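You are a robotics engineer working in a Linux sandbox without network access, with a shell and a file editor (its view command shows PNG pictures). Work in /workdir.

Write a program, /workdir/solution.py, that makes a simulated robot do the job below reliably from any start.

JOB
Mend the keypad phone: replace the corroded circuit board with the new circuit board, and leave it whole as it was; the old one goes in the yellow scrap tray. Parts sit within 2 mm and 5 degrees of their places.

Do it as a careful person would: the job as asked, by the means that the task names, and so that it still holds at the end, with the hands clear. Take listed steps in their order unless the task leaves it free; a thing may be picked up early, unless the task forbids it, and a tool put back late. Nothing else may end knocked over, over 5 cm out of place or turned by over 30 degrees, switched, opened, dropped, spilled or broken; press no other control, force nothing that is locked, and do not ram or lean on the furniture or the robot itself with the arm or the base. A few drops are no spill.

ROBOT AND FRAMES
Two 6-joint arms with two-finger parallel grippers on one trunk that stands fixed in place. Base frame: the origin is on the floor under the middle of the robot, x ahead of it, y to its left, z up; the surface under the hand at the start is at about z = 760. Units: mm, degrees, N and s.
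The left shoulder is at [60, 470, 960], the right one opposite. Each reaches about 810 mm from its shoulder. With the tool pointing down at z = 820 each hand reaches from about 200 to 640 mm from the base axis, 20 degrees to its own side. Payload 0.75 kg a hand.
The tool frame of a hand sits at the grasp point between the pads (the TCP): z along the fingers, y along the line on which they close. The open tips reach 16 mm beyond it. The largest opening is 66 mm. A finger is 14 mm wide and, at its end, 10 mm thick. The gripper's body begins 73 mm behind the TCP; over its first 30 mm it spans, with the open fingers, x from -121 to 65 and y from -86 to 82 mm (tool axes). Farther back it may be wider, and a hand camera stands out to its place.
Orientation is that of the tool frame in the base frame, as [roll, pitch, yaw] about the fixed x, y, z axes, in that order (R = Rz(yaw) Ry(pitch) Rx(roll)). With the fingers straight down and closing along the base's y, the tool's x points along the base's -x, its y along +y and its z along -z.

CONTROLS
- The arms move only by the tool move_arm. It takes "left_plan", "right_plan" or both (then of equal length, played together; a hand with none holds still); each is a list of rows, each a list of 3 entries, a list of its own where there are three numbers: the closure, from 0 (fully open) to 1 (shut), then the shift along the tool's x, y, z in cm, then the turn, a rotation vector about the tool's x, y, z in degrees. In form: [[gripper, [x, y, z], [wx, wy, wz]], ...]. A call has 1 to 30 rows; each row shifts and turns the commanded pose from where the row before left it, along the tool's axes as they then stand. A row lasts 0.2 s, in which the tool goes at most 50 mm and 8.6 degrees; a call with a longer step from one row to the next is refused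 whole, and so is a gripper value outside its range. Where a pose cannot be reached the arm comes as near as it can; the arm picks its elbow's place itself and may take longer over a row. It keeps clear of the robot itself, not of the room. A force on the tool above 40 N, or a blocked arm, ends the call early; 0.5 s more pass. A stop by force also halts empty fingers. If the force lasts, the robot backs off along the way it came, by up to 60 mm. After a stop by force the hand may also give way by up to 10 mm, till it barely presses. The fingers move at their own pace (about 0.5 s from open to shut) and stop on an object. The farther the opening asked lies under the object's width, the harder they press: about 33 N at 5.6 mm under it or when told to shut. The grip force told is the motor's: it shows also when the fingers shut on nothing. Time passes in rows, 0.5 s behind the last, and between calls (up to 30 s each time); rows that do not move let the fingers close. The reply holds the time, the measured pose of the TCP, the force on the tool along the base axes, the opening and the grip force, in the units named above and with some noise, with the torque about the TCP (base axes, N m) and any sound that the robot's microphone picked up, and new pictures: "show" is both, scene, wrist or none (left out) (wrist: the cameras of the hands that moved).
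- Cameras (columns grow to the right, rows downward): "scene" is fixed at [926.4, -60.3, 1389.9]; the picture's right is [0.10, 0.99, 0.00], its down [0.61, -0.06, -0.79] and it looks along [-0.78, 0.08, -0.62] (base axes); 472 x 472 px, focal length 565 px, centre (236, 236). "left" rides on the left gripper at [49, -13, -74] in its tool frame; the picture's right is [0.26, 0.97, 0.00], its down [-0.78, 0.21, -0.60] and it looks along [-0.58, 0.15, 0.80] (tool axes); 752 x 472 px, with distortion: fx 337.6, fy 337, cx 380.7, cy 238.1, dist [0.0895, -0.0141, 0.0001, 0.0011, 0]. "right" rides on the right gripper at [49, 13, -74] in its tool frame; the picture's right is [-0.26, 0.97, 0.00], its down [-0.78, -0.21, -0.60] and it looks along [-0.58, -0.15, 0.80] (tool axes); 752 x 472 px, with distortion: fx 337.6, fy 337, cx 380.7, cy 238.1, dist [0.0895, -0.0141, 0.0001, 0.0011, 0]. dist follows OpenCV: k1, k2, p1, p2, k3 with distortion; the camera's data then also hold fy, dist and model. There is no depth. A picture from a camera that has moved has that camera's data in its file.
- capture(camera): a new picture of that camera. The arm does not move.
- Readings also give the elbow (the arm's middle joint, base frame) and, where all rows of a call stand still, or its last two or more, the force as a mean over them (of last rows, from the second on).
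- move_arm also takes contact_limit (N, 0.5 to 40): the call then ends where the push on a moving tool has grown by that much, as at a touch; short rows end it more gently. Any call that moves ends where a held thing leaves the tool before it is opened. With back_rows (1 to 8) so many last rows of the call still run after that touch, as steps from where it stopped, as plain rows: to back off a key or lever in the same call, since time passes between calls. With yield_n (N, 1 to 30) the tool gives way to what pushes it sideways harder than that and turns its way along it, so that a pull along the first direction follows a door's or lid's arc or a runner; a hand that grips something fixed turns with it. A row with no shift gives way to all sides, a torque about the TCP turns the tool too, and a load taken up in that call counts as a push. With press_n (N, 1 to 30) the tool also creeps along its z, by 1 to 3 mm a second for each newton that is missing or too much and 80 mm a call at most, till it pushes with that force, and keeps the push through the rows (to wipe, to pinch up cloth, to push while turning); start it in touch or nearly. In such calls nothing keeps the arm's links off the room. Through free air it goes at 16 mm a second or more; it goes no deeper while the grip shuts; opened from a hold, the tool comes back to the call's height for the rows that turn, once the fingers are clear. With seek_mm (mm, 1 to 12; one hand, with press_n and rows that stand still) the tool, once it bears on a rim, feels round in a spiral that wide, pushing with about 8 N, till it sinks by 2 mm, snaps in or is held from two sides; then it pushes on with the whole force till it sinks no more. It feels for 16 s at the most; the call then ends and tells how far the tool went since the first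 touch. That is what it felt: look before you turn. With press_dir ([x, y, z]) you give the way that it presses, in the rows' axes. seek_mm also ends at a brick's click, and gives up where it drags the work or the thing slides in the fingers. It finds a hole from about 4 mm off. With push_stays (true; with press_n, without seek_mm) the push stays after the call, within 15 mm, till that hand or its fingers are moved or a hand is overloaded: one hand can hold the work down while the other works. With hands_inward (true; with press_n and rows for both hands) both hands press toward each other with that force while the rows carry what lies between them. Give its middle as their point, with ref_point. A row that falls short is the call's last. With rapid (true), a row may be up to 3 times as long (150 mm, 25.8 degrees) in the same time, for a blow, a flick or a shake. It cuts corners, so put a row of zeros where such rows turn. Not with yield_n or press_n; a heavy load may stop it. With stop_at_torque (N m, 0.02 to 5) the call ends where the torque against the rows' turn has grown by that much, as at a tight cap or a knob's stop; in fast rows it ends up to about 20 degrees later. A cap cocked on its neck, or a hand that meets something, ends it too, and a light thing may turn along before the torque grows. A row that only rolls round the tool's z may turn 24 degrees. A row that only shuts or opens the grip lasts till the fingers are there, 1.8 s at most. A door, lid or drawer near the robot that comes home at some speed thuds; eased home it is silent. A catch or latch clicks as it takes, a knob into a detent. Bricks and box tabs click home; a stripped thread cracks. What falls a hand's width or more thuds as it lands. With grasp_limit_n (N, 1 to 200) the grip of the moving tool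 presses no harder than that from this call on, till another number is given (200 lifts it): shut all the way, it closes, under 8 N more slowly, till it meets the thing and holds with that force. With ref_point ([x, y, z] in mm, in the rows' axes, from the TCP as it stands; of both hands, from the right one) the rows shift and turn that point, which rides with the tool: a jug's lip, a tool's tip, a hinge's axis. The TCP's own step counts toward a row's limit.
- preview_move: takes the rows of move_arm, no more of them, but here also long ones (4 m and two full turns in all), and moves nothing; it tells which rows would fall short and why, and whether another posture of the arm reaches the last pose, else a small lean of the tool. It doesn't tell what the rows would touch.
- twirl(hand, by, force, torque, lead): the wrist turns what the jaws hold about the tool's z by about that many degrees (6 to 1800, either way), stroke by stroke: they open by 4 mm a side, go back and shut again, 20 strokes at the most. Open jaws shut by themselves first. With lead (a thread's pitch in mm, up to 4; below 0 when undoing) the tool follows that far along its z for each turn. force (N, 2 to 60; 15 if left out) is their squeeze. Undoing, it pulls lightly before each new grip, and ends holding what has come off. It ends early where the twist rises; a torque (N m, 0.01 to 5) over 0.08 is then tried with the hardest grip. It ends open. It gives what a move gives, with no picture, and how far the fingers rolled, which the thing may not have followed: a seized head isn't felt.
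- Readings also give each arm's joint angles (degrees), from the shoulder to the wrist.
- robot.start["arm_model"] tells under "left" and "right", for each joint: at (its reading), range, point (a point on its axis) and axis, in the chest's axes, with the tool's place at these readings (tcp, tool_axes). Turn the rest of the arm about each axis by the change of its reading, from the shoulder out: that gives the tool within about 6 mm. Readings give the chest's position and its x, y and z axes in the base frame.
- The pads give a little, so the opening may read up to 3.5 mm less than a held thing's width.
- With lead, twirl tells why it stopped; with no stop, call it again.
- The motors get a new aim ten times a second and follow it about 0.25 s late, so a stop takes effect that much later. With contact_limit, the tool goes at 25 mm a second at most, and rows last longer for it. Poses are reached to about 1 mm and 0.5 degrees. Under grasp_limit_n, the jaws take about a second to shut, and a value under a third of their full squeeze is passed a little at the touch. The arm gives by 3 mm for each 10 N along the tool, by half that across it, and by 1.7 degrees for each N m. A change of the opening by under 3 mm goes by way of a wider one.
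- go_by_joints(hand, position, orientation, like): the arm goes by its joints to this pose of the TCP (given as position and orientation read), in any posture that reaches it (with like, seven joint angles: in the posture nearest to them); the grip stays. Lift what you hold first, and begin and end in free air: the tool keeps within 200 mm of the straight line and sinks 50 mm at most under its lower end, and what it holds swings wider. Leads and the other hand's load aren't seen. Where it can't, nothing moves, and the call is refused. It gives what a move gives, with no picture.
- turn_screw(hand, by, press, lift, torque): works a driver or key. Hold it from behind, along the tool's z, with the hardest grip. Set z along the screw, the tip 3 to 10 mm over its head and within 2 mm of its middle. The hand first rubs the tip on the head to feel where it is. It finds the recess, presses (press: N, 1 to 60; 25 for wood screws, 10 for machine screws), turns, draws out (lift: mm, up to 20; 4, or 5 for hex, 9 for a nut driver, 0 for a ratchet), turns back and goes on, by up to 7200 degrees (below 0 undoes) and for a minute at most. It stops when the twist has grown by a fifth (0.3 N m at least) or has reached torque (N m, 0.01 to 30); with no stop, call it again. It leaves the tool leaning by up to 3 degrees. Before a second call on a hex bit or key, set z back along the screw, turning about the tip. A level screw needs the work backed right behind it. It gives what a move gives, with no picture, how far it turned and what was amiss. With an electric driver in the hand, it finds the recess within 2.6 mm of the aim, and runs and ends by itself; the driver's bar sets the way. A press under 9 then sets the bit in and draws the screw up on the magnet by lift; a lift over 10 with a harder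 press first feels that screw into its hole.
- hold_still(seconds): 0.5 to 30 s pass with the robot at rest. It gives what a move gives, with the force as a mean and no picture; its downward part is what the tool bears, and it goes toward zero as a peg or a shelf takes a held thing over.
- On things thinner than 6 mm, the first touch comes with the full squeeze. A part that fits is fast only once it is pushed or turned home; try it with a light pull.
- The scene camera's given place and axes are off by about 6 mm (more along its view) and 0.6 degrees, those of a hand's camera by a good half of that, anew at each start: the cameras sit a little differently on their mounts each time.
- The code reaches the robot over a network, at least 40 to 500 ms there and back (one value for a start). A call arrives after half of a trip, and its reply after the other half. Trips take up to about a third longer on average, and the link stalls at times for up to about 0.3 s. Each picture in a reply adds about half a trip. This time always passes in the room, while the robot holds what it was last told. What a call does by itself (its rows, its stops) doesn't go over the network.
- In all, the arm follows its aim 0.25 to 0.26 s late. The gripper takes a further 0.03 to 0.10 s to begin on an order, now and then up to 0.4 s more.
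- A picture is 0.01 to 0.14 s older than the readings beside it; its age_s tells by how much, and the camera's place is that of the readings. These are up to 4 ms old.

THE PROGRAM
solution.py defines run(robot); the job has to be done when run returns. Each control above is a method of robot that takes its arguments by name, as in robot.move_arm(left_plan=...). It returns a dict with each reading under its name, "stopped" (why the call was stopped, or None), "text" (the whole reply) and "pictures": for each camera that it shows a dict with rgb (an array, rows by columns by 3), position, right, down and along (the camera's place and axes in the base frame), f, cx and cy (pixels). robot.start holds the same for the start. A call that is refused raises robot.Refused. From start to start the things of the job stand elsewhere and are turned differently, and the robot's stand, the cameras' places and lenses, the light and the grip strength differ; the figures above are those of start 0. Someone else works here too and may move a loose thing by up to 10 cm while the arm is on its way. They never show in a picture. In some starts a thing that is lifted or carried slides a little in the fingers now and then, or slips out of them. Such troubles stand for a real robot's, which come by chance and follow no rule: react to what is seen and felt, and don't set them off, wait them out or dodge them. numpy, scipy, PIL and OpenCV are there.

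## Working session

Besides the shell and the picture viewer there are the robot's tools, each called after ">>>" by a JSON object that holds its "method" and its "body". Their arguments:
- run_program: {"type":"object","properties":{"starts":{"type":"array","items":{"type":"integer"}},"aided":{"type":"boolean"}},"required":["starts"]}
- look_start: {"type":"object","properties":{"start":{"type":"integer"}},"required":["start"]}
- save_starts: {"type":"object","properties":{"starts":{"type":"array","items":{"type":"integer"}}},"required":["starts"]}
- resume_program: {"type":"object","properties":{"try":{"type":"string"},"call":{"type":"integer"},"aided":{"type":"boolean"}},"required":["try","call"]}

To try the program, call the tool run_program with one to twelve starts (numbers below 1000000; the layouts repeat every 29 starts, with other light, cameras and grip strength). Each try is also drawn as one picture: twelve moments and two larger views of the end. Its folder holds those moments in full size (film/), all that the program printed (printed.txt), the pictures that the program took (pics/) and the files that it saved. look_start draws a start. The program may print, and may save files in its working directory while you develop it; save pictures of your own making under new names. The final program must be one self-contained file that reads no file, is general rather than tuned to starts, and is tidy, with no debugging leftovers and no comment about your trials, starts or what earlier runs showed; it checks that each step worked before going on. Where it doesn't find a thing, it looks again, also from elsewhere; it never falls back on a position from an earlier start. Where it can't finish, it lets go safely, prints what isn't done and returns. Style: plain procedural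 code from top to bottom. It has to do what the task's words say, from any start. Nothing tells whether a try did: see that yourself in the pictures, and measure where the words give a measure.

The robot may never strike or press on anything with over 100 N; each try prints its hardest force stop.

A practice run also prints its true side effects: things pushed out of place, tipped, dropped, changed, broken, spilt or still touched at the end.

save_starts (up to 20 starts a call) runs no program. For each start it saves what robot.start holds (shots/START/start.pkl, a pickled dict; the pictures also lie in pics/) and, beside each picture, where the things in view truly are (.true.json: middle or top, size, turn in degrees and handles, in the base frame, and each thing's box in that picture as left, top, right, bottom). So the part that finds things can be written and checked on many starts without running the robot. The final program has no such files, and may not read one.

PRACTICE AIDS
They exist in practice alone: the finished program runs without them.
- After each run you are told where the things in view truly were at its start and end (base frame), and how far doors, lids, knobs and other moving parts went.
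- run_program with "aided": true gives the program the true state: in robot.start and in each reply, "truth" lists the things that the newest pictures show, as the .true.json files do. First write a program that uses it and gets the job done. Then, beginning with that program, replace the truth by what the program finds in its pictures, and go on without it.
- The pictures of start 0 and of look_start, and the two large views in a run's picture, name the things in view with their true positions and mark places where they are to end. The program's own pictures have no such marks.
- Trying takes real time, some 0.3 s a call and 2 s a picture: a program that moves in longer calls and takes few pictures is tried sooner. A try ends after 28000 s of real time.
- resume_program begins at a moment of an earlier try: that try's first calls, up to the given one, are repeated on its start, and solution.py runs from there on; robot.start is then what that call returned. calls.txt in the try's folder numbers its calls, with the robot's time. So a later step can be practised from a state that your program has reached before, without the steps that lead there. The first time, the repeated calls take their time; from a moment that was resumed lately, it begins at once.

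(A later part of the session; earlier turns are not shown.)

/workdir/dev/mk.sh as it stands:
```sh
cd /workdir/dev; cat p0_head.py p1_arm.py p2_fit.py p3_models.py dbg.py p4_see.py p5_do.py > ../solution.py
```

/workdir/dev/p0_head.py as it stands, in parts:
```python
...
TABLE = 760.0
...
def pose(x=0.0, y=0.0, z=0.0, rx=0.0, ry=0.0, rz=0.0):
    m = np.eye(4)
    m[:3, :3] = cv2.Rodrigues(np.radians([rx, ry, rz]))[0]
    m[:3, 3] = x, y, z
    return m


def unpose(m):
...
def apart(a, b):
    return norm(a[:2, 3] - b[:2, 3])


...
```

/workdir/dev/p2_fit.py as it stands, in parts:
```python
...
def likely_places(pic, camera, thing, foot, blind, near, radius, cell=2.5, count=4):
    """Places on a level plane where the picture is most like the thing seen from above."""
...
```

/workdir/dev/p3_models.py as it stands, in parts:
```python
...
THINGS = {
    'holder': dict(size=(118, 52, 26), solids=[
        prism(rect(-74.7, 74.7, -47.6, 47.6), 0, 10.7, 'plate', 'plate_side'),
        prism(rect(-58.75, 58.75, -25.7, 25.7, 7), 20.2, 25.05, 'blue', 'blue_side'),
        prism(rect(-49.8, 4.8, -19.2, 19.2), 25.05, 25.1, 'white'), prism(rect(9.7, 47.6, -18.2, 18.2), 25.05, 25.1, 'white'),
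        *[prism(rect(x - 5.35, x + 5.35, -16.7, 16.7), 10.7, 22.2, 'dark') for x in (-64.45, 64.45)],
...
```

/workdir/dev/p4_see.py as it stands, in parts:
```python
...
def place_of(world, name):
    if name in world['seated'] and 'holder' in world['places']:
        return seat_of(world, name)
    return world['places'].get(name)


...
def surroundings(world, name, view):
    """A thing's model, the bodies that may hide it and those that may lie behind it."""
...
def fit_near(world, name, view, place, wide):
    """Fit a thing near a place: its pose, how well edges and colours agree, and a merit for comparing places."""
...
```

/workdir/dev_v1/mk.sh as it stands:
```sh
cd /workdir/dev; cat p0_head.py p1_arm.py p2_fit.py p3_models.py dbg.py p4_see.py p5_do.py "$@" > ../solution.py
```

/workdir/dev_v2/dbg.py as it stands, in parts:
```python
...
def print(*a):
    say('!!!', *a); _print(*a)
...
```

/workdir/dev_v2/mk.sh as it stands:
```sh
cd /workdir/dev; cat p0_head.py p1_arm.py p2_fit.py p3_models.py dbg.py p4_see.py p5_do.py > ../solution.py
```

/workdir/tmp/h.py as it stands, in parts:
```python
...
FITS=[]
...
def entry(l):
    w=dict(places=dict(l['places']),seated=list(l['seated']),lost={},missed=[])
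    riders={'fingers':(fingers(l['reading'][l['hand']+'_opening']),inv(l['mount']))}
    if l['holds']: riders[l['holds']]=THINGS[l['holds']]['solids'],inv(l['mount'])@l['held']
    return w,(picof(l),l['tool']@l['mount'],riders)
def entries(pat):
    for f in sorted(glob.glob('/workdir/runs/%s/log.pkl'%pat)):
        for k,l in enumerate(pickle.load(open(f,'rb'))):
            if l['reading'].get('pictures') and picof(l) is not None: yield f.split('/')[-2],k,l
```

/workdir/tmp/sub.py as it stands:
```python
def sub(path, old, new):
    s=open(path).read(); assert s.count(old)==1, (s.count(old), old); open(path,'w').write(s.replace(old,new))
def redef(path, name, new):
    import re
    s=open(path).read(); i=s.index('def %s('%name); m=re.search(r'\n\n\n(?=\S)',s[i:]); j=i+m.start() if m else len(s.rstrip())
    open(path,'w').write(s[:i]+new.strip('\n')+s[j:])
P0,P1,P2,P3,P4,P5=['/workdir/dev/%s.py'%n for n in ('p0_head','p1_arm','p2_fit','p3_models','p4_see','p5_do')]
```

```bash
cd /workdir; cat dev/p5_do.py
```

```text
# ---------------------------------------------------------------- planning

CARRY = 52.0
HOVER = 2.8
STACK = ['new board', 'frame', 'battery', 'cover']


def grasp_pose(name, x, turn=0):
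    """The tool in the part's frame: at x along it, turned about the upright."""
    return pose(x, 0, THINGS[name]['tips'] + TIP, rz=turn) @ DOWN


def final_pose(world, arm, name, x, turn, target):
    """Where the part ends if this arm with this grasp can bring it to the target, else None."""
    goals = []
    if target == 'seat' and turn == 0 and x + THINGS[name]['seat'][0, 3] < -10:
        goals = [seat_of(world, name)]
    elif target == 'tray':
        goals = [world['places']['tray'] @ pose(z=4, rz=angle) for angle in (0, 180)]
        goals.sort(key=lambda goal: abs(wrap(heading(goal) + turn)))
    return next((goal for goal in goals if can_work(arm, goal @ grasp_pose(name, x, turn))), None)


def inside(world, name, other, margin=0):
    """Whether the middle of a thing lies within the outline of another."""
    if other not in world['places']:
        return False
    middle = (inv(world['places'][other]) @ place_of(world, name))[:2, 3]
    return (np.abs(middle) < np.array(THINGS[other]['size'][:2]) / 2 + margin).all()


def blocked(world, name, goal):
    """How far over a loose part's foot the fingertips would stay because the fingers meet another thing."""
    if name in world['seated']:
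        return 0.0
    half = THINGS[name]['gap'] / 2
    tips = np.array([[x, side * (half + y), 500 + TIP] for x in (-6, 3, 11) for y in (-1, 3, 7, FINGER + 1) for side in (-1, 1)])
    eye, bodies = goal @ pose(z=-500), []
    for other, thing in THINGS.items():
        if other != name and place_of(world, other) is not None:
            bodies.append((thing.get('walls', thing['solids']), inv(eye) @ place_of(world, other)))
    return max(0.0, 500 + TIP + THINGS[name]['tips'] - cast(bodies, tips / (500 + TIP))[0].min())


def plan(world, name, target, failed):
    """The best arm and grasp for a part, or None; its end pose is None if the part must lie on the table first."""
    options, place, grips = [], place_of(world, name), THINGS[name]['grips']
    for arm, x, turn in product(world['arms'].values(), grips, (0, 180)):
        grasp = grasp_pose(name, x, turn)
        if can_work(arm, place @ grasp):
            end, short = final_pose(world, arm, name, x, turn, target), blocked(world, name, place @ grasp)
            wanted = 0 if name == 'cover' and name in world['seated'] else grips[0]
            cost = (4 * (end is None) + 0.03 * abs(x - wanted) + turn / 180 + 0.02 * max(reach(arm, place @ grasp) - 500, 0)
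                    + 0.6 * (arm is not world['busy']) + 3 * failed.count((x, turn)) + 2.5 * max(short - 1.5, 0))
            options.append(dict(cost=cost, arm=arm, x=x, turn=turn, end=end, grasp=grasp, short=short))
    return min(options, key=lambda option: option['cost'], default=None)


def cells(points):
    """Columns and rows of points in the ground map."""
    return ((points[:, 1::-1] - [GRID_Y[0], GRID_X[0]]) / 2.5).round().astype(np.int32)


def obstacles(world, but=None, brink=True):
    """The cells of the ground map that are not bare; one part, or what is off the table's brink, may be left out."""
    taken = ((world['ground'] == TAKEN) & (brink | np.logical_or.accumulate(world['ground'] == FREE))).astype(np.uint8)
    if but is not None:
        cv2.fillConvexPoly(taken, cells(corners(but, world['places'][but], 8)), 0)
    for other, place in world['places'].items():
        if other != but:
            cv2.fillConvexPoly(taken, cells(corners(other, place, (16, 22) if other == 'holder' else 0)), 1)
    return taken


def covered(grid, name, yaw, margin):
    """For each cell as the middle of a part, the share of the part and a margin round it that lies on marked cells."""
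    outline = (corners(name, pose(rz=yaw), margin)[:, 1::-1] / 2.5 + 40).round().astype(np.int32)
    kernel = cv2.fillConvexPoly(np.zeros((81, 81), np.float32), outline, 1)
    return cv2.filter2D(grid.astype(np.float32), -1, kernel / kernel.sum())


def best_spot(world, arm, name, grasp, target):
    """A place on the table for a part from which it can go on to the target, and the share of it not yet seen."""
    holder, arms = world['places']['holder'], world['arms'].values()
    taken, standing_up, unseen = obstacles(world), obstacles(world, brink=False), world['ground'] == UNSEEN
    beside = (THINGS[name]['gap'] - THINGS[name]['size'][1]) / 2 + FINGER
    x, y = np.meshgrid(GRID_X, GRID_Y, indexing='ij')

    def span(hand, goal):
        wrist = apply(goal, [0, 0, -200]) - hand['points'][1]
        return np.hypot(x + wrist[0], y + wrist[1])

    grip = THINGS[name]['grips'][0]
    onward = [hand for hand in arms if final_pose(world, hand, name, grip, 0, 'tray' if target == 'tray' else 'seat') is not None]
    shared = np.maximum(*[span(hand, DOWN) for hand in arms]) < 670
    base = 0.25 * np.abs(np.hypot(x - holder[0, 3], y - holder[1, 3]) - 200) + 150 * shared * (target == 'aside')
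    choices = []
    for margin, yaw in product((16, 9, 5, 2, 0), range(-180, 180, 30)):
        doubt = covered(unseen, name, yaw, margin + 4)
        clear = covered(taken, name, yaw, margin + 4) + covered(standing_up, name, yaw, (margin, margin + beside)) < 2e-4
        for hand in onward or [arm]:
            spans = np.array([span(arm, pose(rz=yaw) @ grasp), span(hand, pose(rz=yaw) @ grasp_pose(name, grip))])
            usable = clear & (spans.min(0) > 280) & (spans.max(0) < 582) & (x > holder[0, 3] - 135) & (x < 600)
            cost = base + 40 * doubt + 0.7 * (spans.max(0) - 460).clip(0) + 0.5 * (360 - spans.min(0)).clip(0)
            cost = np.where(usable, cost + 0.15 * abs(yaw) + 5 * (16 - margin) + 20 * (hand is not arm), np.inf)
            cell = np.unravel_index(cost.argmin(), cost.shape)
            if usable[cell]:
                choices.append((cost[cell], pose(x[cell], y[cell], TABLE, rz=yaw), hand, doubt[cell]))
    for _, place, hand, doubt in sorted(choices, key=lambda choice: choice[0]):
        if can_work(arm, place @ grasp) and can_work(hand, place @ grasp_pose(name, grip)):
            return place, doubt
    if (world['ground'] == UNSEEN).all():
        raise Trouble('there is no room on the table for the %s' % name)
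    world['ground'][:] = UNSEEN
    return best_spot(world, arm, name, grasp, target)


def free_spot(world, arm, name, grasp, target):
    """A place on the table that has just been seen to be bare."""
    seen_from = None
    for _ in range(8):
        place, doubt = best_spot(world, arm, name, grasp, target)
        if seen_from is not None and doubt < 0.03 and apart(place, seen_from) < 90:
            return place
        seen_from = place
        survey(world, arm, place[:2, 3])
    raise Trouble('no bare place is seen for the %s' % name)


def slide_way(world, arm, name):
    """The level shift that brings a part past nothing to a roomy place within the arm's reach."""
    place, room = world['places'][name], 2.5 * cv2.distanceTransform(1 - obstacles(world, but=name), cv2.DIST_L2, 3)
    ends = corners(name, place)
    outline = np.vstack([edge(a, b, 8)[:, :3] for a, b in zip(ends, np.roll(ends, 1, 0))])
    options = []
    for angle in np.radians(np.arange(0, 360, 15)):
        clearances = []
        for length in range(0, 160, 5):
            shift = length * np.array([np.cos(angle), np.sin(angle), 0])
            columns, rows = cells(outline + shift).clip(0, np.array(room.shape[::-1]) - 1).T
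            clearances.append(room[rows, columns].clip(0, 8).mean())
            if clearances[-1] < max(clearances) - 0.3:
                break
            span = reach(arm, shifted(place, *shift) @ grasp_pose(name, 0))
            cost = 0.3 * length + 4 * max(25 - room[rows, columns].min(), 0) + 2 * max(span - 550, 300 - span, 0)
            options += [(cost, shift)] * int(length >= 25 and span < 585)
    if not options:
        raise Trouble('the %s is hemmed in' % name)
    return min(options, key=lambda option: option[0])[1]


# ---------------------------------------------------------------- handling

def look_at(world, arm, name, turn, height):
    """Look closely at a part, with the hand turned as for taking it."""
    use(world, arm)
    arm['grip'] = 1 - THINGS[name]['gap'] / OPEN
    place = place_of(world, name)
    goal = pulled_in(arm, level(place, place[2, 3]) @ pose(rz=turn) @ pose(-THINGS[name]['size'][0] / 4 - 6, 0, height) @ DOWN)
    travel(arm, goal, 95 if apart(goal, tool(arm)) > 70 else 0, show=True)
    change = observe(world, arm, name, afresh=True)
    note(world, arm, 'look', place_of(world, name), extra='%s moved %.0f slope %.1f' % (name, change, slope(place_of(world, name))))  #DBG
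    return change


def inspect(world, name):
    """Measure where a part lies; near the holder, measure both in one picture."""
    place = world['places'][name]
    arm = arm_for(world, place[:2, 3])
    look_at(world, arm, name, 180 * (abs(wrap(heading(place) - heading(tool(arm) @ DOWN))) > 90), 55)
    if apart(world['places'][name], world['places']['holder']) < 45:
        seen = inv(tool(arm)) @ world['places'][name]
        sight_holder(world, arm)
        world['places'][name] = tool(arm) @ seen
        note(world, arm, 'check', seat_of(world, name), world['places'][name], extra='%s %.1f %s' % (name, *seat_error(world, name, world['places'][name])))  #DBG


def unseat(world, name):
    if name in world['seated']:
        world['places'][name] = seat_of(world, name)
        world['seated'].remove(name)


def touch_pose(world, arm, name):
    """The tool with its fingertips on the middle of a part."""
    goal = facing(arm, apply(world['places'][name], [0, 0, THINGS[name]['size'][2]]), pose(8, 0, TIP), 37)
    if not can_work(arm, goal):
        raise Trouble('the %s is out of reach' % name)
    return goal


def slide(world, name):
    """Draw a part along the table under the fingertips, to where it can be gripped."""
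    point = world['places'][name][:2, 3]
    arm = min(world['arms'].values(), key=lambda hand: norm(point - hand['points'][1, :2]))
    survey(world, arm, point)
    observe(world, arm, name, afresh=True)
    travel(arm, shifted(touch_pose(world, arm, name), z=35), 95, show=True)
    observe(world, arm, name, afresh=True)
    shift, top = slide_way(world, arm, name), touch_pose(world, arm, name)
    note(world, arm, 'touch', extra='%s shift %s' % (unpose(world['places'][name]), shift))  #DBG
    arm['grip'] = 0.7
    move(arm, shifted(top, z=12), pace=8)
    touch_down(arm, top, 4)
    note(world, arm, 'touch', top @ inv(DOWN))  #DBG
    start = shifted(top, z=min(tool(arm)[2, 3] - top[2, 3], 0) - 6)
    move(arm, start, shifted(start, *shift), pace=4, free=False)
    note(world, arm, 'slid', shifted(top, *shift) @ inv(DOWN))  #DBG
    move(arm, shifted(tool(arm), z=25), pace=8)
    world['places'][name] = shifted(world['places'][name], *shift)


def take(world, name, way):
    """Bring the fingers down round a part by eye, less deep if it leans; grip it and lift it."""
    thing, arm, grasp, roll = THINGS[name], way['arm'], way['grasp'], place_of(world, name)[2, 1]
    room, clear = (thing['gap'] - thing['size'][1]) / 2, thing['size'][2] - thing['tips'] + 3
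    if abs(roll) > 0.1:
        grasp, room = shifted(grasp, 0, np.sign(roll) * (room - 3), np.clip(11 * abs(roll) - thing['tips'] - 1.5, 0, 2.7)), 3
    arm['grip'], height, patience, bumps = 1 - thing['gap'] / OPEN, clear + 15, 0.0, 0
    for _ in range(16):
        move(arm, place_of(world, name) @ pose(z=height) @ grasp, pace=20 if height > clear else 6, show=True)
        if observe(world, arm, name) > 12:
            raise Trouble('the %s has moved' % name)
        along, aside, deep, *turns = unpose(inv(place_of(world, name) @ grasp) @ tool(arm))
        note(world, arm, 'take%.0f' % height, place_of(world, name) @ grasp @ inv(DOWN))  #DBG
        lined_up = abs(along) < 3 and norm(turns) < 2.5
        bears, overlap = force(arm)[2] > 6, thing['size'][2] - (inv(place_of(world, name)) @ tool(arm))[2, 3] + TIP
        if height == 0 and bears and lined_up and abs(aside) < 1.8 and overlap > 1.2:
            break
        if force(arm)[2] > 8 and deep < -2.5 - height:
            height, bumps = clear + 15, bumps + 1
            if bumps > 1:
                raise Trouble('something is in the way of the fingers beside the %s' % name)
        elif height > clear:
            height = clear if room < 4 or abs(aside) > 2.5 else 0
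        elif height > 0:
            height = 0 if lined_up and abs(aside) < room - 2 + patience else clear
        elif lined_up and abs(aside) < 1.8 and -1.5 - patience < deep < 2.2:
            break
        elif abs(aside) > room - 0.8 and deep < -1.5:
            height = clear
        patience += 0.15
    else:
        raise Trouble('the fingers do not get round the %s' % name)
    set_grip(arm, 0)
    unseat(world, name)
    arm['holds'], arm['held'] = name, inv(tool(arm)) @ world['places'].pop(name)
    note(world, arm, 'grip')  #DBG
    if not is_holding(arm):
        raise Trouble('the fingers missed the %s' % name)
    move(arm, shifted(tool(arm), z=16), pace=3, show=True)
    watch_held(world, arm)
    note(world, arm, 'lift', extra=unpose(inv(grasp @ arm['held'])))  #DBG


def carry(arm, place):
    """Carry the held part low and, on a longer way, end first: if it slips, its long sides stay free for the fingers."""
    here, goal = tool(arm), place @ inv(arm['held'])
    height, turns = CARRY + inv(arm['held'])[2, 3], []
    if apart(here, goal) > 80:
        way = goal[:2, 3] - here[:2, 3]
        for half in (0, 180):
            turned = pose(0, 0, TABLE + CARRY, rz=np.degrees(np.arctan2(way[1], way[0])) + half) @ inv(arm['held'])
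            ends = [pulled_in(arm, shifted(turned, *(end - turned)[:2, 3])) for end in (here, goal)]
            joints = [inverse(arm, end) for end in (*ends, goal)]
            if all(q is not None and abs(q[5]) < 155 for q in joints):
                turns.append((abs(joints[0][5] - arm['q'][5]) + abs(joints[2][5] - joints[1][5]), ends))
    via = min(turns, key=lambda turn: turn[0], default=(0, []))[1]
    travel(arm, goal, height if apart(here, goal) > 12 else 0, via, pace=20, show=True)


def release(world, arm):
    name = arm['holds']
    world['places'][name] = tool(arm) @ arm['held']
    arm['holds'] = None
    set_grip(arm, THINGS[name]['gap'])
    move(arm, pulled_in(arm, shifted(tool(arm), z=24)), pace=8)


def lower(world, arm, place):
    """Lower the held part until it bears, and let go."""
    for _ in range(3):
        move(arm, shifted(place, z=-12) @ inv(arm['held']), pace=2.5, free=False, contact_limit=4)
        note(world, arm, 'lower', place, tool(arm) @ arm['held'])  #DBG
        if not is_holding(arm) or (tool(arm) @ arm['held'])[2, 3] < place[2, 3] + 4:
            break
    release(world, arm)


def lay_down(world, arm, place):
    carry(arm, shifted(place, z=14))
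    watch_held(world, arm)
    lower(world, arm, place)


def lay_in_tray(world, arm, x, turn):
    change = np.inf
    for height in (CARRY - 4, 28, 28, 28, 28):
        place = final_pose(world, arm, arm['holds'], x, turn, 'tray')
        if place is None:
            raise Trouble('the tray is out of reach')
        if change < 3:
            return lower(world, arm, place)
        carry(arm, place @ pose(z=height))
        watch_held(world, arm)
        change = watch(world, arm, 'tray', afresh=height > 28) + (height - 28)
        note(world, arm, 'tray', world['places']['tray'], tool(arm) @ arm['held'])  #DBG
    raise Trouble('the hand does not get over the tray')


def seat_error(world, name, place):
    """How far a part's corners are beside their places in the phone, and how far above."""
    miss = corners(name, inv(seat_of(world, name)) @ place) - corners(name, np.eye(4))
    return np.abs(miss[:, :2]).max(), miss[:, 2]


def lay_in_seat(world, arm):
    """Steer the held part by eye until it hangs just over its seat, and let it sink in."""
    name, height = arm['holds'], 8.0
    carry(arm, shifted(seat_of(world, name), z=20))
    watch_held(world, arm)
    sight_holder(world, arm)
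    arm['heard'] = ''
    for attempt in range(30):
        move(arm, shifted(seat_of(world, name), z=height) @ inv(arm['held']), pace=6, show=True)
        watch_held(world, arm)
        sight_holder(world, arm)
        aside, above = seat_error(world, name, tool(arm) @ arm['held'])
        note(world, arm, 'seat%.0f' % height, seat_of(world, name), tool(arm) @ arm['held'])  #DBG
        hover = max(HOVER, TIP - inv(arm['held'])[2, 3] + 0.7)
        if aside < 0.6 + 0.03 * attempt and above.max() < hover + 2:
            return release(world, arm)
        if aside < 2.5:
            height = hover
    raise Trouble('the %s does not come over its seat' % name)


def press_home(world, name):
    """Press a part with the fingertips at its middle and its ends; tell whether its catches hold it."""
    arm = world['busy']
    arm['grip'] = 0.6
    for x, height in THINGS[name]['presses']:
        top = pulled_in(arm, seat_of(world, name) @ pose(x, 0, height + TIP) @ DOWN)
        move(arm, shifted(top, z=12), pace=12)
        touch_down(arm, top, 7)
        note(world, arm, 'press', top @ inv(DOWN))  #DBG
        move(arm, shifted(tool(arm), z=14), pace=4)
    inspect(world, name)
    aside, above = seat_error(world, name, world['places'][name])
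    return aside < 1.4 and above.mean() < (1.7 if 'snap' in arm['heard'] else 0.8)


def recover(world):
    """After trouble, lay down what a hand still holds and lift the hand clear."""
    arm = world['busy']
    if arm is None:
        return
    try:
        if is_holding(arm):
            place = best_spot(world, arm, arm['holds'], inv(arm['held']), 'aside')[0]
            carry(arm, shifted(place, z=25))
            if is_holding(arm):
                lower(world, arm, place)
    except Trouble as trouble:
        print(trouble)
    try:
        if is_holding(arm):
            lower(world, arm, level(tool(arm) @ arm['held'], TABLE))
        elif arm['holds']:
            world['lost'][arm['holds']], arm['holds'] = tool(arm) @ arm['held'], None
            set_grip(arm, min(opening(arm) + 8, OPEN))
        move(arm, pulled_in(arm, shifted(tool(arm), z=max(TABLE + 95 - tool(arm)[2, 3], 5))), pace=15)
    except Trouble as trouble:
        print(trouble)


def lies_at(world, name, target):
    """Whether a part, as last seen, lies where it should."""
    place = world['places'].get(name)
    if place is None:
        return False
    if target == 'seat':
        aside, above = seat_error(world, name, place)
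        return aside < 1.4 and above.max() < (3.2 if 'presses' in THINGS[name] else 1.3)
    if target == 'tray':
        return (np.abs(corners(name, inv(world['places']['tray']) @ place)) < [73, 41, 18]).all()
    return np.abs(inv(world['places']['holder']) @ place)[:2, 3] @ [0.7, 1] > 75 and place[2, 3] < TABLE + 20


def bring(world, name, target, failed):
    """Take a part and bring it to the target, or to the table if one grasp cannot do that."""
    for _ in range(6):
        way = plan(world, name, target, failed)
        if way is not None:
            arm, turn = way['arm'], way['turn']
            say('PLAN', name, target, arm['hand'], way['x'], turn, 'direct' if way['end'] is not None else 'table', '%.1f short %.1f' % (way['cost'], way['short']))  #DBG
            place = free_spot(world, arm, name, way['grasp'], target) if way['end'] is None else None
            change = look_at(world, arm, name, turn, 85)
            way = plan(world, name, target, failed)
        on_table = name not in world['seated'] and not inside(world, name, 'tray') and not inside(world, name, 'holder')
        if on_table and (way is None or way['short'] > THINGS[name]['size'][2] - 1.5 and slope(place_of(world, name)) < 5
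                         or len(failed) > 2):
            slide(world, name)
            failed.clear()
        elif way is None:
            raise Trouble('the %s is out of reach' % name)
        elif change < 30 and way['arm'] is arm and way['turn'] == turn and (way['end'] is not None or place is not None):
            break
    else:
        raise Trouble('no grasp suits the %s' % name)
    if way['end'] is None and not can_work(arm, place @ way['grasp']):
        place = best_spot(world, arm, name, way['grasp'], target)[0]
    failed.append((way['x'], turn))
    take(world, name, way)
    failed.clear()
    if way['end'] is None:
        say('spot', place[:2, 3], heading(place))  #DBG
        lay_down(world, arm, place)
    elif target == 'tray':
        lay_in_tray(world, arm, way['x'], turn)
    else:
        lay_in_seat(world, arm)
    return way['end'] is not None


def transfer(world, name, target):
    """Get a part into its seat, into the tray or aside; False if it will not go into its seat."""
    failed, misses = [], 0
    for _ in range(14):
        try:
            find_all(world, ['holder', name] + ['tray'] * (target == 'tray'))
            if misses or not lies_at(world, name, target):
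                misses += bring(world, name, target, failed)
            inspect(world, name)
            if lies_at(world, name, target):
                if target != 'seat' or 'presses' not in THINGS[name] or press_home(world, name):
                    return True
                misses = max(misses, 1)
            if target == 'seat' and misses >= 3:
                return False
        except Trouble as trouble:
            print(trouble)
            recover(world)
    raise Trouble('the %s could not be moved to its place' % name)


# ---------------------------------------------------------------- the job

def take_stock(world):
    """Find all that the job needs before anything is touched."""
    for _ in range(3):
        try:
            find_all(world, ['holder', 'tray', 'new board'])
            return look_for_rest(world, scene_view(world))
        except Trouble as trouble:
            print(trouble)
    raise Trouble('not all things of the job are found')


def reassemble(world):
    """Seat the parts in turn; where one will not go in, lay it aside and see to the one below."""
    for _ in range(10):
        name = STACK[len(world['seated'])]
        if transfer(world, name, 'seat'):
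            del world['places'][name]
            world['seated'].append(name)
            if world['seated'] == STACK:
                return
        else:
            transfer(world, name, 'aside')
            for below in world['seated'][-1:]:
                unseat(world, below)
    raise Trouble('the parts do not go into their seats')


def run(robot):
    arms = {hand: make_arm(robot, hand) for hand in ('left', 'right')}
    world = dict(robot=robot, arms=arms, busy=None, places={}, lost={}, missed=[], seated=['old board', 'frame', 'battery', 'cover'],
                 ground=np.full((len(GRID_X), len(GRID_Y)), UNSEEN))
    to_do = ['open the phone', 'put the old board in the tray', 'fit the new board and close the phone']
    try:
        for arm in arms.values():
            rest_arm(arm)
            calibrate(arm)
        take_stock(world)
        for name in ('cover', 'battery', 'frame'):
            transfer(world, name, 'aside')
        to_do.pop(0)
        transfer(world, 'old board', 'tray')
        to_do.pop(0)
        reassemble(world)
        to_do.pop(0)
    except Trouble as trouble:
        print(trouble)
        recover(world)
    except Exception:  #DBG
        import traceback; print(traceback.format_exc()[-600:])  #DBG
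    for arm in arms.values():
        try:
            rest_arm(arm)
        except Trouble as trouble:
            print(trouble)
    print('Not done: ' + '; '.join(to_do) if to_do else 'The phone is mended and the old board is in the tray.')
    dump()  #DBG
```

```bash
cd /workdir; cat tmp/sub.py; cat tmp/h.py; cat tmp/sum.sh; cat tmp/v1.py; ls runs | tail -20; ls dev
```

```text
def sub(path, old, new):
    s=open(path).read(); assert s.count(old)==1, (s.count(old), old); open(path,'w').write(s.replace(old,new))
def redef(path, name, new):
    import re
    s=open(path).read(); i=s.index('def %s('%name); m=re.search(r'\n\n\n(?=\S)',s[i:]); j=i+m.start() if m else len(s.rstrip())
    open(path,'w').write(s[:i]+new.strip('\n')+s[j:])
P0,P1,P2,P3,P4,P5=['/workdir/dev/%s.py'%n for n in ('p0_head','p1_arm','p2_fit','p3_models','p4_see','p5_do')]
exec(open('/workdir/dev/off.py').read())
import glob,json,time
FITS=[]
def say(*a): pass
exec(open('/workdir/dev/p4_see.py').read())
def entry(l):
    w=dict(places=dict(l['places']),seated=list(l['seated']),lost={},missed=[])
    riders={'fingers':(fingers(l['reading'][l['hand']+'_opening']),inv(l['mount']))}
    if l['holds']: riders[l['holds']]=THINGS[l['holds']]['solids'],inv(l['mount'])@l['held']
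    return w,(picof(l),l['tool']@l['mount'],riders)
def entries(pat):
    for f in sorted(glob.glob('/workdir/runs/%s/log.pkl'%pat)):
        for k,l in enumerate(pickle.load(open(f,'rb'))):
            if l['reading'].get('pictures') and picof(l) is not None: yield f.split('/')[-2],k,l
for d in /workdir/runs/$1_start*; do echo "== $(basename $d): $(grep -c . $d/trace.txt) lines"; grep -n "!!!\|touch\|slid" $d/trace.txt | cut -c1-${2:-110} | head -${3:-14}; done
exec(open('/workdir/dev/off.py').read())
L=pickle.load(open('/workdir/runs/%s/log.pkl'%sys.argv[1],'rb'))
ks=[int(a) for a in sys.argv[2:]]
ims=[draw(picof(L[k]),[f for n,f in L[k]['fits']][-3:],sc=1) for k in ks]
mont(ims,2,labels=['%d %s'%(k,L[k]['tag']) for k in ks])
027_start1
028_start13
028_start16
028_start28
028_start6
029_start6
030_start6
031_start6
032_start16
032_start28
032_start40
032_start46
032_start47
032_start6
033_start16
033_start28
033_start29
033_start32
033_start33
033_start34
base.py
dbg.py
e1.py
e10.py
e11.py
e12.py
e13.py
e14.py
e2.py
e3.py
e4.py
e5.py
e6.py
e7.py
e8.py
e9.py
geo.py
kin.py
mk.sh
models.py
mont.py
off.py
p0_head.py
p1_arm.py
p2_fit.py
p3_models.py
p4_see.py
p5_do.py
vis0.py
x1.py
x2.py
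```

```bash
cd /workdir; cut -c1-210 runs/033_start33/trace.txt | head -120
```

```text
mount left [-1.7  0.2 -2.6  0.2  0.  -0. ] [0.1 0.2 0.6]
mount right [ 1.  -1.4 -1.7  0.1  0.1  0.2] [0.1 0.2 0.8]
find holder False  hol m1.14 0.91/0.83 [351.8  59.  758.8   1.8   0.1   0.7]
find tray False  tra m1.11 0.94/0.59 [ 354.8 -107.   754.6   -0.9   -1.  -178.8]
find new board False  new m1.01 0.82/0.69 [442.7 235.5 763.2  -0.5   4.3  48.2]
PLAN cover aside left 0 0 table 4.8 short 0.0
  0   56 l adjust [327.   97.2 934.2  -1.5  -0.5 -54.5] F [0. 0. 0.] o 65.7   res m1.15 0.90/0.83 hol 0.96/0.91 hol 0.96/0.91 [-0.7 -1.5  2.8  1.3 -2.5 -1. ]
  1   63 l adjust [334.9  86.  872.1   0.   -0.3 -54.8] F [-2.  2. -1.] o 65.7   hol 0.92/0.90 hol 0.92/0.90 [-0.8 -1.5  2.9  1.3 -2.7 -1.1]
  2   71 l survey [ 266.9  202.8 1002.    -0.1   -0.5  -52.6] F [ 1. -3.  1.] o 65.7   
  3   78 l look   [-35.7   1.6  81.6   0.5   0.2   0.2] F [0. 0. 0.] o 65.7   hol 0.95/0.81 cover moved 0 slope 0.0
  4   83 l take24 [ 2.2  0.6 21.5  0.2  0.   0.2] F [ 1. -2.  0.] o 65.7   hol 0.95/0.81 
  5   86 l take0  [ 2.2 -1.1 -0.6 -0.1  0.1  0.2] F [ 1. -1. -1.] o 65.7   hol 0.95/0.74 
    heard: pop 88
  6   88 l grip   [354.7  58.7 813.2   0.    0.1   1. ] F [ 1. -1.  1.] o 52.3   
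  7   91 l lift   [354.5  58.4 826.2   0.    0.3   0.9] F [ 1. -1.  0.] o 52.3   cov 0.91/0.75 [ 2.8  0.1 -1.1  0.2  0.3  0.3]
spot [300.  162.5] 0.0
  8   98 l lower  [ 0.9 -1.2  0.8 -0.4 -0.8  0.4] F [-1.  1.  0.] o 52.0 stopped in row 8 (  cov 0.89/0.74 
  9  104 l look   [-34.4  -2.4  55.4   0.   -0.7   0. ] F [ 0. -1. -1.] o 64.0   cov 0.94/0.80 cover moved 1 slope 0.6
PLAN battery aside left 0 0 table 4.0 short 0.0
 10  111 l survey [ 292.3  272.3 1000.    -0.1    0.1  -40.3] F [ 1. -1.  0.] o 64.0   
 11  118 l look   [-23.   -0.3  84.7   0.2   0.    0.1] F [0. 0. 0.] o 50.0   hol 0.96/0.86 battery moved 0 slope 0.0
 12  123 l take23 [ 0.7  1.7 22.4  0.4  0.1  0. ] F [-2.  4. -1.] o 50.0   hol 0.95/0.89 
 13  126 l take0  [ 1.6 -0.6 -0.6 -0.1  0.2  0.1] F [ 1. -2. -1.] o 50.0   hol 0.95/0.87 
 14  128 l grip   [337.4  58.1 813.    0.    0.2   0.8] F [0. 0. 0.] o 38.8   
 15  131 l lift   [336.7  59.8 825.4   0.5   0.4   0.7] F [-1.  2.  0.] o 38.8   bat 0.84/0.83 [ 1.3  0.1 -0.6  0.2  0.4  0.1]
spot [330. 240.] 0.0
!!! the left hand was stopped: stopped in row 10 (left hand): the held thing left the tool; the commanded pose is now the measured one
 16  141 l survey [294.3 213.2 998.1   0.2   0.  -47.6] F [ 1. -1.  0.] o 65.5   
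find battery [331.6 172.8]  bat m1.16 0.90/0.90 [335.9 119.6 769.1  -0.8  -0.6  -0.3]
PLAN battery aside left 0 0 table 11.8 short 4.6
 17  156 l survey [ 290.8  272.8 1001.    -0.2   -0.6  -40.7] F [ 2. -3.  1.] o 65.5   
 18  163 l look   [-21.4  -4.2  80.1   5.2   0.1   0.5] F [ 0. -1.  0.] o 50.0   bat 0.85/0.87 battery moved 3 slope 5.1
 19  165 l take23 [ 1.3 -1.1 23.9  0.   0.2  0. ] F [ 2. -1.  0.] o 50.0   bat 0.88/0.87 
 20  168 l take0  [2.8 1.6 1.7 0.1 0.  0.2] F [-1.  2.  0.] o 49.5   bat 0.89/0.83 
 21  170 l take0  [ 2.4  1.6  0.6  0.  -0.1  0.4] F [ 3.  1. -1.] o 49.7   bat 0.89/0.84 
 22  172 l grip   [333.6 120.5 792.1  -5.3  -0.4  -0.8] F [ 0. -1.  0.] o 39.1   
 23  175 l lift   [332.4 121.1 806.   -5.3  -0.2  -0.8] F [ 0. -1. -1.] o 39.1   bat 0.86/0.80 [ 2.2  0.   0.  -0.7 -0.2  0.3]
spot [330. 240.] 0.0
 24  183 l lower  [ 2.4 -4.8 -0.7 -0.4 -0.2 -0.3] F [0. 1. 5.] o 39.1 stopped in row 10   bat 0.91/0.84 
 25  190 l look   [-21.4  -1.6  56.4   0.   -0.6  -0.5] F [0. 0. 0.] o 50.0   bat 0.88/0.88 battery moved 1 slope 0.5
PLAN frame aside left -18 0 table 4.0 short 0.0
 26  197 l survey [360.4 361.7 999.4  -0.1   0.1 -19.7] F [-1.  0. -2.] o 66.1   
 27  205 l look   [-36.1   1.6  82.6   0.4   0.2  -0.4] F [-1.  0.  0.] o 62.7   hol 0.97/0.83 frame moved 0 slope 0.0
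 28  209 l take23 [ 1.2 -0.3 22.   0.   0.   0.4] F [ 0.  1. -1.] o 62.7   hol 0.95/0.83 
 29  212 l take0  [ 2.3 -1.4  0.2 -0.2  0.   0.3] F [ 1. -3. -1.] o 62.7   hol 0.93/0.79 
 30  215 l grip   [336.8  58.2 806.3   0.    0.2   1. ] F [0. 0. 0.] o 51.3   
    heard: pop 217
 31  217 l lift   [336.2  59.  819.4   0.4   0.4   1. ] F [ 0.  0. -1.] o 51.3   fra 0.94/0.80 [2.  0.2 0.3 0.5 0.2 0.2]
spot [415.  322.5] 29.999999999999996
!!! the left hand was stopped: stopped in row 8 (left hand): the held thing left the tool; the commanded pose is now the measured one
 32  228 l survey [333.8 185.5 999.3  -0.1  -0.2 -46.1] F [0. 0. 0.] o 65.8   
find frame [373.4 145.8]  fra m0.92 0.81/0.71 [354.  107.8 774.8 -19.9   4.1   0. ]
find frame False  fra m0.61 0.57/0.44 [387.5  62.6 788.8 -19.    2.4  76.5]
 33  243 l survey [252.1 192.  999.7   0.   -0.2 -55.4] F [ 2. -4.  1.] o 65.8   
find frame [283.4 145.8]  fra m0.92 0.80/0.69 [355.2 109.6 767.7 -18.6   1.9   2.4]
 34  251 l survey [397.1 184.3 999.4  -0.1   0.4 -40.4] F [ 0.  1. -1.] o 65.8   
find frame [443.4 145.8]  fra m0.99 0.83/0.79 [356.3 105.3 771.3 -16.3   2.7   0.1]
PLAN frame aside left -18 0 table 23.8 short 9.4
 35  261 l survey [ 458.9  336.5 1000.3   -0.3   -0.1  -18.4] F [-1.  0. -1.] o 65.8   
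 36  268 l look   [-35.5 -44.6  73.5  31.   -0.1  -0.9] F [-2.  1. -1.] o 63.3   fra 0.82/0.77 frame moved 2 slope 31.0
 37  272 l take23 [ 2.6 -4.3 23.9  0.4 -0.5 -0.4] F [ 1.  0. -1.] o 63.3   fra 0.73/0.77 
 38  274 l take8  [-0.2 -0.4  8.3  0.1 -0.1 -0.2] F [-1.  1. -1.] o 63.3   fra 0.74/0.81 
 39  277 l take0  [-0.7  0.4  2.5  0.1  0.   0.2] F [-2.  2.  0.] o 63.3   fra 0.76/0.80 
 40  279 l take0  [-0.1 -0.4  2.2  0.  -0.2  0.3] F [-3.  4.  4.] o 62.9   fra 0.74/0.81 
 41  281 l take0  [ 0.4 -0.9  1.9 -0.1  0.  -0.2] F [-2.  2.  0.] o 63.1   fra 0.74/0.82 
 42  284 l grip   [373.7 121.  795.  -31.6   0.    0.5] F [-1.  1.  1.] o 45.7   
!!! the fingers missed the frame
 43  291 l survey [319.3 151.3 999.9   0.   -0.2 -50.7] F [-1.  1.  0.] o 66.3   
find frame [354.6 108.7]  fra m0.86 0.75/0.74 [355.7 104.6 773.8 -21.2   3.8  -0.1]
find frame False  fra m0.63 0.60/0.32 [302.3  53.6 766.7 -14.7  -6.  -80.8]
 44  309 l survey [ 252.6  155.5 1000.7    0.    -0.4  -58.8] F [ 1. -2.  0.] o 66.3   
find frame [280.  108.7]  fra m0.84 0.75/0.73 [355.5 105.6 769.9 -25.4   2.6   0.8]
 45  320 l survey [384.1 148.6 999.    0.3   0.4 -44.7] F [0. 1. 0.] o 66.3   
find frame [424.6 108.7]  fra m0.87 0.70/0.73 [357.7 102.9 768.2  -9.7   0.5   0.4]
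 46  329 l survey [324.7 145.9 999.6   0.   -0.3 -51. ] F [ 1. -1.  1.] o 66.3   
find frame [357.7 102.9]  fra m0.87 0.76/0.74 [355.7 104.6 772.8 -21.6   3.5   0.1]
PLAN frame aside left -18 0 table 44.4 short 17.6
 47  344 l survey [ 307.5  334.4 1001.8   -0.3   -1.   -28.8] F [ 3. -1.  1.] o 66.3   
 48  351 l look   [-35.2 -43.2  68.3  32.2   0.6   0.6] F [0. 2. 0.] o 62.9   fra 0.83/0.75 frame moved 3 slope 31.9
 49  355 l take23 [ 2.7  0.  19.9 -2.2 -1.7 -1.3] F [0. 0. 0.] o 62.9   fra 0.75/0.70 
 50  358 l take0  [-1.2  1.5  1.5 -0.2  0.6  0. ] F [-2.  1.  1.] o 62.9   fra 0.77/0.79 
 51  360 l grip   [373.1 119.2 795.3 -29.8   1.2   0.8] F [-1.  0.  1.] o 0.2   
!!! the fingers missed the frame
 52  368 l survey [318.9 150.7 997.8   0.1   0.1 -51.2] F [0. 1. 1.] o 65.9   
find frame [354.8 106.7]  fra m0.89 0.79/0.74 [355.9 104.7 770.7 -23.4   2.5   0.4]
find frame False  fra m0.61 0.59/0.41 [387.9  61.4 789.4 -20.7   3.4  77.3]
 53  387 l survey [ 251.6  152.7 1000.3   -0.2   -0.5  -58.8] F [ 0. -2.  0.] o 65.9   
find frame [280.  106.7]  fra m0.86 0.77/0.72 [355.6 105.7 769.7 -25.6   2.4   0.9]
 54  398 l survey [384.8 146.9 998.4   0.    0.3 -45. ] F [ 0.  0. -1.] o 65.9   
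find frame [424.8 106.7]  fra m0.87 0.69/0.79 [358.6 104.5 778.   -4.8  -9.6   0.9]
PLAN frame aside left 18 0 table 27.2 short 7.9
 55  413 l survey [ 363.   344.1 1001.    -0.4    0.1  -22.9] F [-2. -1. -2.] o 65.9   
 56  420 l look   [-35.5 -44.9  73.4  32.2   0.2  -0.4] F [-1.  1.  0.] o 62.9   fra 0.82/0.77 frame moved 1 slope 31.9
 57  424 l take23 [ 3.1 -1.3 24.  -4.7 -2.1 -2. ] F [ 1. -1.  0.] o 62.9   fra 0.81/0.74 
 58  427 l take0  [-2.3  1.9  1.4  0.5  0.9  0.2] F [-1.  2.  0.] o 62.9   fra 0.78/0.78 
 59  429 l take0  [ 2.2 -0.9  1.3 -0.2 -0.5  0.2] F [0. 1. 0.] o 62.9   fra 0.79/0.78 
 60  431 l grip   [374.1 118.9 793.7 -27.7   1.4   1.5] F [1. 0. 0.] o 45.4   
!!! the fingers missed the frame
 61  439 l survey [319.5 149.9 998.7   0.2   0.3 -51.1] F [ 0. -1.  0.] o 65.7   
find frame [355.5 106.5]  fra m0.88 0.79/0.73 [354.3 104.  770.8 -24.    2.4   0.6]
find frame False  fra m0.64 0.65/0.31 [319.3  39.  791.7 -19.9  -4.6 -80.5]
 62  455 l survey [ 252.   153.3 1000.3   -0.1   -0.4  -58.9] F [ 2. -2.  2.] o 65.7   
find frame [280.  106.5]  fra m0.85 0.76/0.73 [353.9 105.6 770.3 -25.8   2.4   1.1]
 63  465 l survey [385.1 147.1 998.7   0.1   0.3 -44.8] F [-2.  3. -2.] o 65.7   
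find frame [425.5 106.5]  fra m0.92 0.74/0.79 [357.7 106.4 784.   -0.  -11.8   1.8]
PLAN frame aside left 18 180 table 12.0 short 3.9
 64  476 l survey [ 363.6  343.2 1001.1   -0.5   -0.3  -22.7] F [ 1. -1.  1.] o 65.7   
 65  484 l look   [  37.9  -42.5   86.     0.1   46.8 -172.4] F [-1.  1. -1.] o 62.7   fra 0.73/0.74 frame moved 15 slope 30.0
 66  491 l survey [319.8 144.9 999.6  -0.2  -0.7 -51.5] F [ 1. -2.  1.] o 66.4   
 67  494 l touch  [360.3 102.1 830.4   0.1   0.1 -50.8] F [-1.  0.  0.] o 66.4   fra 0.80/0.70 fra 0.86/0.73 [354.3 102.5 771.8 -30.3   1.7   0.4] shift [25.  0.  0.]
 68  499 l touch  [ 1.6  2.2 11.9  0.  -0.4  0.5] F [2. 0. 5.] o 19.8 stopped in row 1 (  
 69  503 l slid   [ -2.8 -11.8   4.8  -0.4   0.1  -1.9] F [-11.   8.  13.] o 20.4   
PLAN frame aside left 18 0 table 5.6 short 1.7
 70  512 l survey [ 361.3  361.3 1003.6   -0.3   -0.6  -20.1] F [0. 1. 1.] o 66.2   
 71  518 l look   [-16.9 -35.9  76.8  20.    0.1  -3.6] F [0. 1. 0.] o 63.0   fra 0.36/0.48 fra m0.92 0.80/0.71 res 0.90/0.79 fra 0.80/0.71 frame moved 25 slope 19.3
 72  527 l survey [321.  156.6 998.6   0.    0.  -50.1] F [-1.  0. -1.] o 65.9   
 73  530 l touch  [361.6 110.8 832.5   0.   -0.1 -50.4] F [-1.  1.  0.] o 65.9   fra 0.76/0.72 fra 0.68/0.68 [356.8 112.3 767.3 -20.    1.8   3.2] shift [149.7 -40.1   0. ]
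 74  536 l touch  [ 4.5  0.3  5.1  0.2 -0.9  0. ] F [-1.  2.  6.] o 20.0 stopped in row 6 (  
!!! the left hand cannot reach [512.  69. 787.]
PLAN frame aside left 18 0 table 20.0 short 7.5
```

```bash
cd /workdir; cp -r dev dev_v3; cat > tmp/ed.py <<'EOF'
exec(open('/workdir/tmp/sub.py').read())
redef(P4,'spot','''
def refit(world, name, view, found):
    """Fit again from the last fit while that gains; a part that fits poorly is also tried tipped to either side."""
    for _ in range(3):
        tips = (0, -15, 15) if 'seat' in THINGS[name] and 0.6 < found['score'] < 0.85 else (0,)
        again = max((fit_near(world, name, view, found['place'] @ pose(rx=tip), True) for tip in tips), key=lambda f: f['merit'])
        gain, found = again['merit'] - found['merit'], max(found, again, key=lambda f: f['merit'])
        if gain < 0.015:
            break
    return found


def spot(world, name, view, guess, afresh=False):
    """The pose in which a picture shows a thing near a guess, or None; afresh, it may also lie end for end."""
    best = fit_near(world, name, view, guess, afresh)
    if afresh:
        turned = fit_near(world, name, view, guess @ pose(rz=180), True)
        best = refit(world, name, view, turned if turned['score'] > best['score'] + 0.02 else best)
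    elif best['score'] < 0.82:
        best = max(best, fit_near(world, name, view, guess, True), key=lambda f: f['score'])
    world['last'] = world.get('last', '') + ' %s %.2f/%.2f' % (name[:3], best['score'], best['alike'])  #DBG
    FITS.append((name, best))  #DBG
    return best['place'] if best['score'] > 0.58 and best['alike'] > 0.3 else None
''')
redef(P4,'search','''
def search(world, name, view, near=None):
    """The most likely pose of a thing anywhere in a picture, with its merit."""
    pic, eye, _ = view
    thing, front, _ = surroundings(world, name, view)
    guesses = likely_places(pic, eye, thing, TABLE + 4 * ('seat' in thing), front, near, 160)
    if 'seat' in thing:
        guesses += likely_places(pic, eye, thing, TABLE + 28, front, world['places']['holder'], 70, count=2)
    if not guesses:
        return dict(merit=0.0, place=None)

    def merit(found):
        crowded = any(other != name and apart(found['place'], place) < 35 for other, place in world['places'].items())
        misses = sum(other == name and apart(found['place'], place) < 15 for other, place in world['missed'])
        return found['merit'] - 0.15 * crowded - 0.08 * misses

    fits = [fit_near(world, name, view, guess @ pose(rz=turn), True) for guess, turn in product(guesses, (0, 180))]
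    best = refit(world, name, view, max(fits, key=merit))
    world['last'] = world.get('last', '') + ' %s m%.2f %.2f/%.2f' % (name[:3], merit(best), best['score'], best['alike'])  #DBG
    FITS.append((name, best))  #DBG
    return dict(best, merit=merit(best))
''')
EOF
python tmp/ed.py; cat > tmp/t1.py <<'EOF'
exec(open('/workdir/tmp/h.py').read())
for d,k,l in entries('033_start33'):
    if k in (16,32,33,34,43,44,45,46,52,53,54,61,62,63):
        w,v=entry(l); w['places'].pop('frame',None); 
        name='battery' if k==16 else 'frame'
        w['places'].pop(name,None)
        t=time.time(); b=search(w,name,v)
        print(k,w['last'],unpose(b['place']).round(1),'%.1fs'%(time.time()-t))
EOF
python tmp/t1.py
```

```text
16  bat m1.17 0.90/0.90 [335.9 119.6 769.1  -0.8  -0.6  -0.3] 6.7s
32  fra m0.99 0.83/0.75 [355.6 105.4 769.7 -24.    2.3   0.1] 7.4s
33  fra m0.96 0.81/0.74 [355.4 108.3 767.9 -23.5   2.4   0.1] 7.5s
34  fra m1.06 0.86/0.79 [356.5 106.5 772.7 -10.6   1.5  -0. ] 6.9s
43  fra m1.07 0.94/0.74 [357.8 102.7 768.  -28.7   1.2   0.3] 6.8s
44  fra m1.01 0.87/0.77 [357.3 104.1 767.3 -30.6   0.9   0.3] 7.2s
45  fra m1.08 0.93/0.79 [357.6 101.3 768.9 -29.3   1.7   0.3] 6.6s
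46  fra m1.08 0.95/0.73 [357.5 103.  767.4 -30.7   0.9   0.4] 7.2s
52  fra m1.08 0.94/0.74 [357.2 103.3 767.2 -28.6   0.7   0.3] 7.1s
53  fra m1.02 0.87/0.78 [356.8 104.6 767.8 -27.6   1.6   0.4] 6.8s
54  fra m1.04 0.89/0.78 [357.6 101.1 769.6 -29.7   1.9   0.3] 7.1s
61  fra m1.08 0.95/0.74 [355.5 102.7 767.7 -30.7   0.8   0.4] 6.8s
62  fra m1.04 0.90/0.77 [355.4 104.4 768.1 -30.4   1.2   0.5] 7.0s
63  fra m1.06 0.92/0.78 [356.5 101.2 771.  -31.2   2.3   0.5] 7.5s
```

```bash
cd /workdir; sh dev/mk.sh; python -c "import solution"; cat > tmp/t2.py <<'EOF'
exec(open('/workdir/tmp/h.py').read())
import random
E=[(d,k,l) for d,k,l in entries('03[23]_*') if l['tag']=='survey']
random.seed(1); random.shuffle(E)
R=[e for e in E if e[2]['hand']=='right'][:9]+[e for e in E if e[2]['hand']=='left'][:7]
for d,k,l in R:
    out=[]
    for name in ('cover','battery','frame','old board','new board'):
        w,v=entry(l); true=place_of(w,name); w['places'].pop(name,None)
        if name in w['seated']: continue
        b=search(w,name,v)
        if b['place'] is None: out.append('%s none'%name[:3]); continue
        ok = true is not None and apart(true,b['place'])<15
        out.append('%s %s %.2f %s'%(name[:3],'T' if ok else 'F',b['merit'],'' if ok else b['place'][:3,3].round()))
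    print(d,k,l['hand'],l['tool'][:2,3].round(),' | '.join(out),flush=True)
EOF
OMP_NUM_THREADS=1 nohup python tmp/t2.py > tmp/t2.out 2>&1 &
```

```text
(no output)
```

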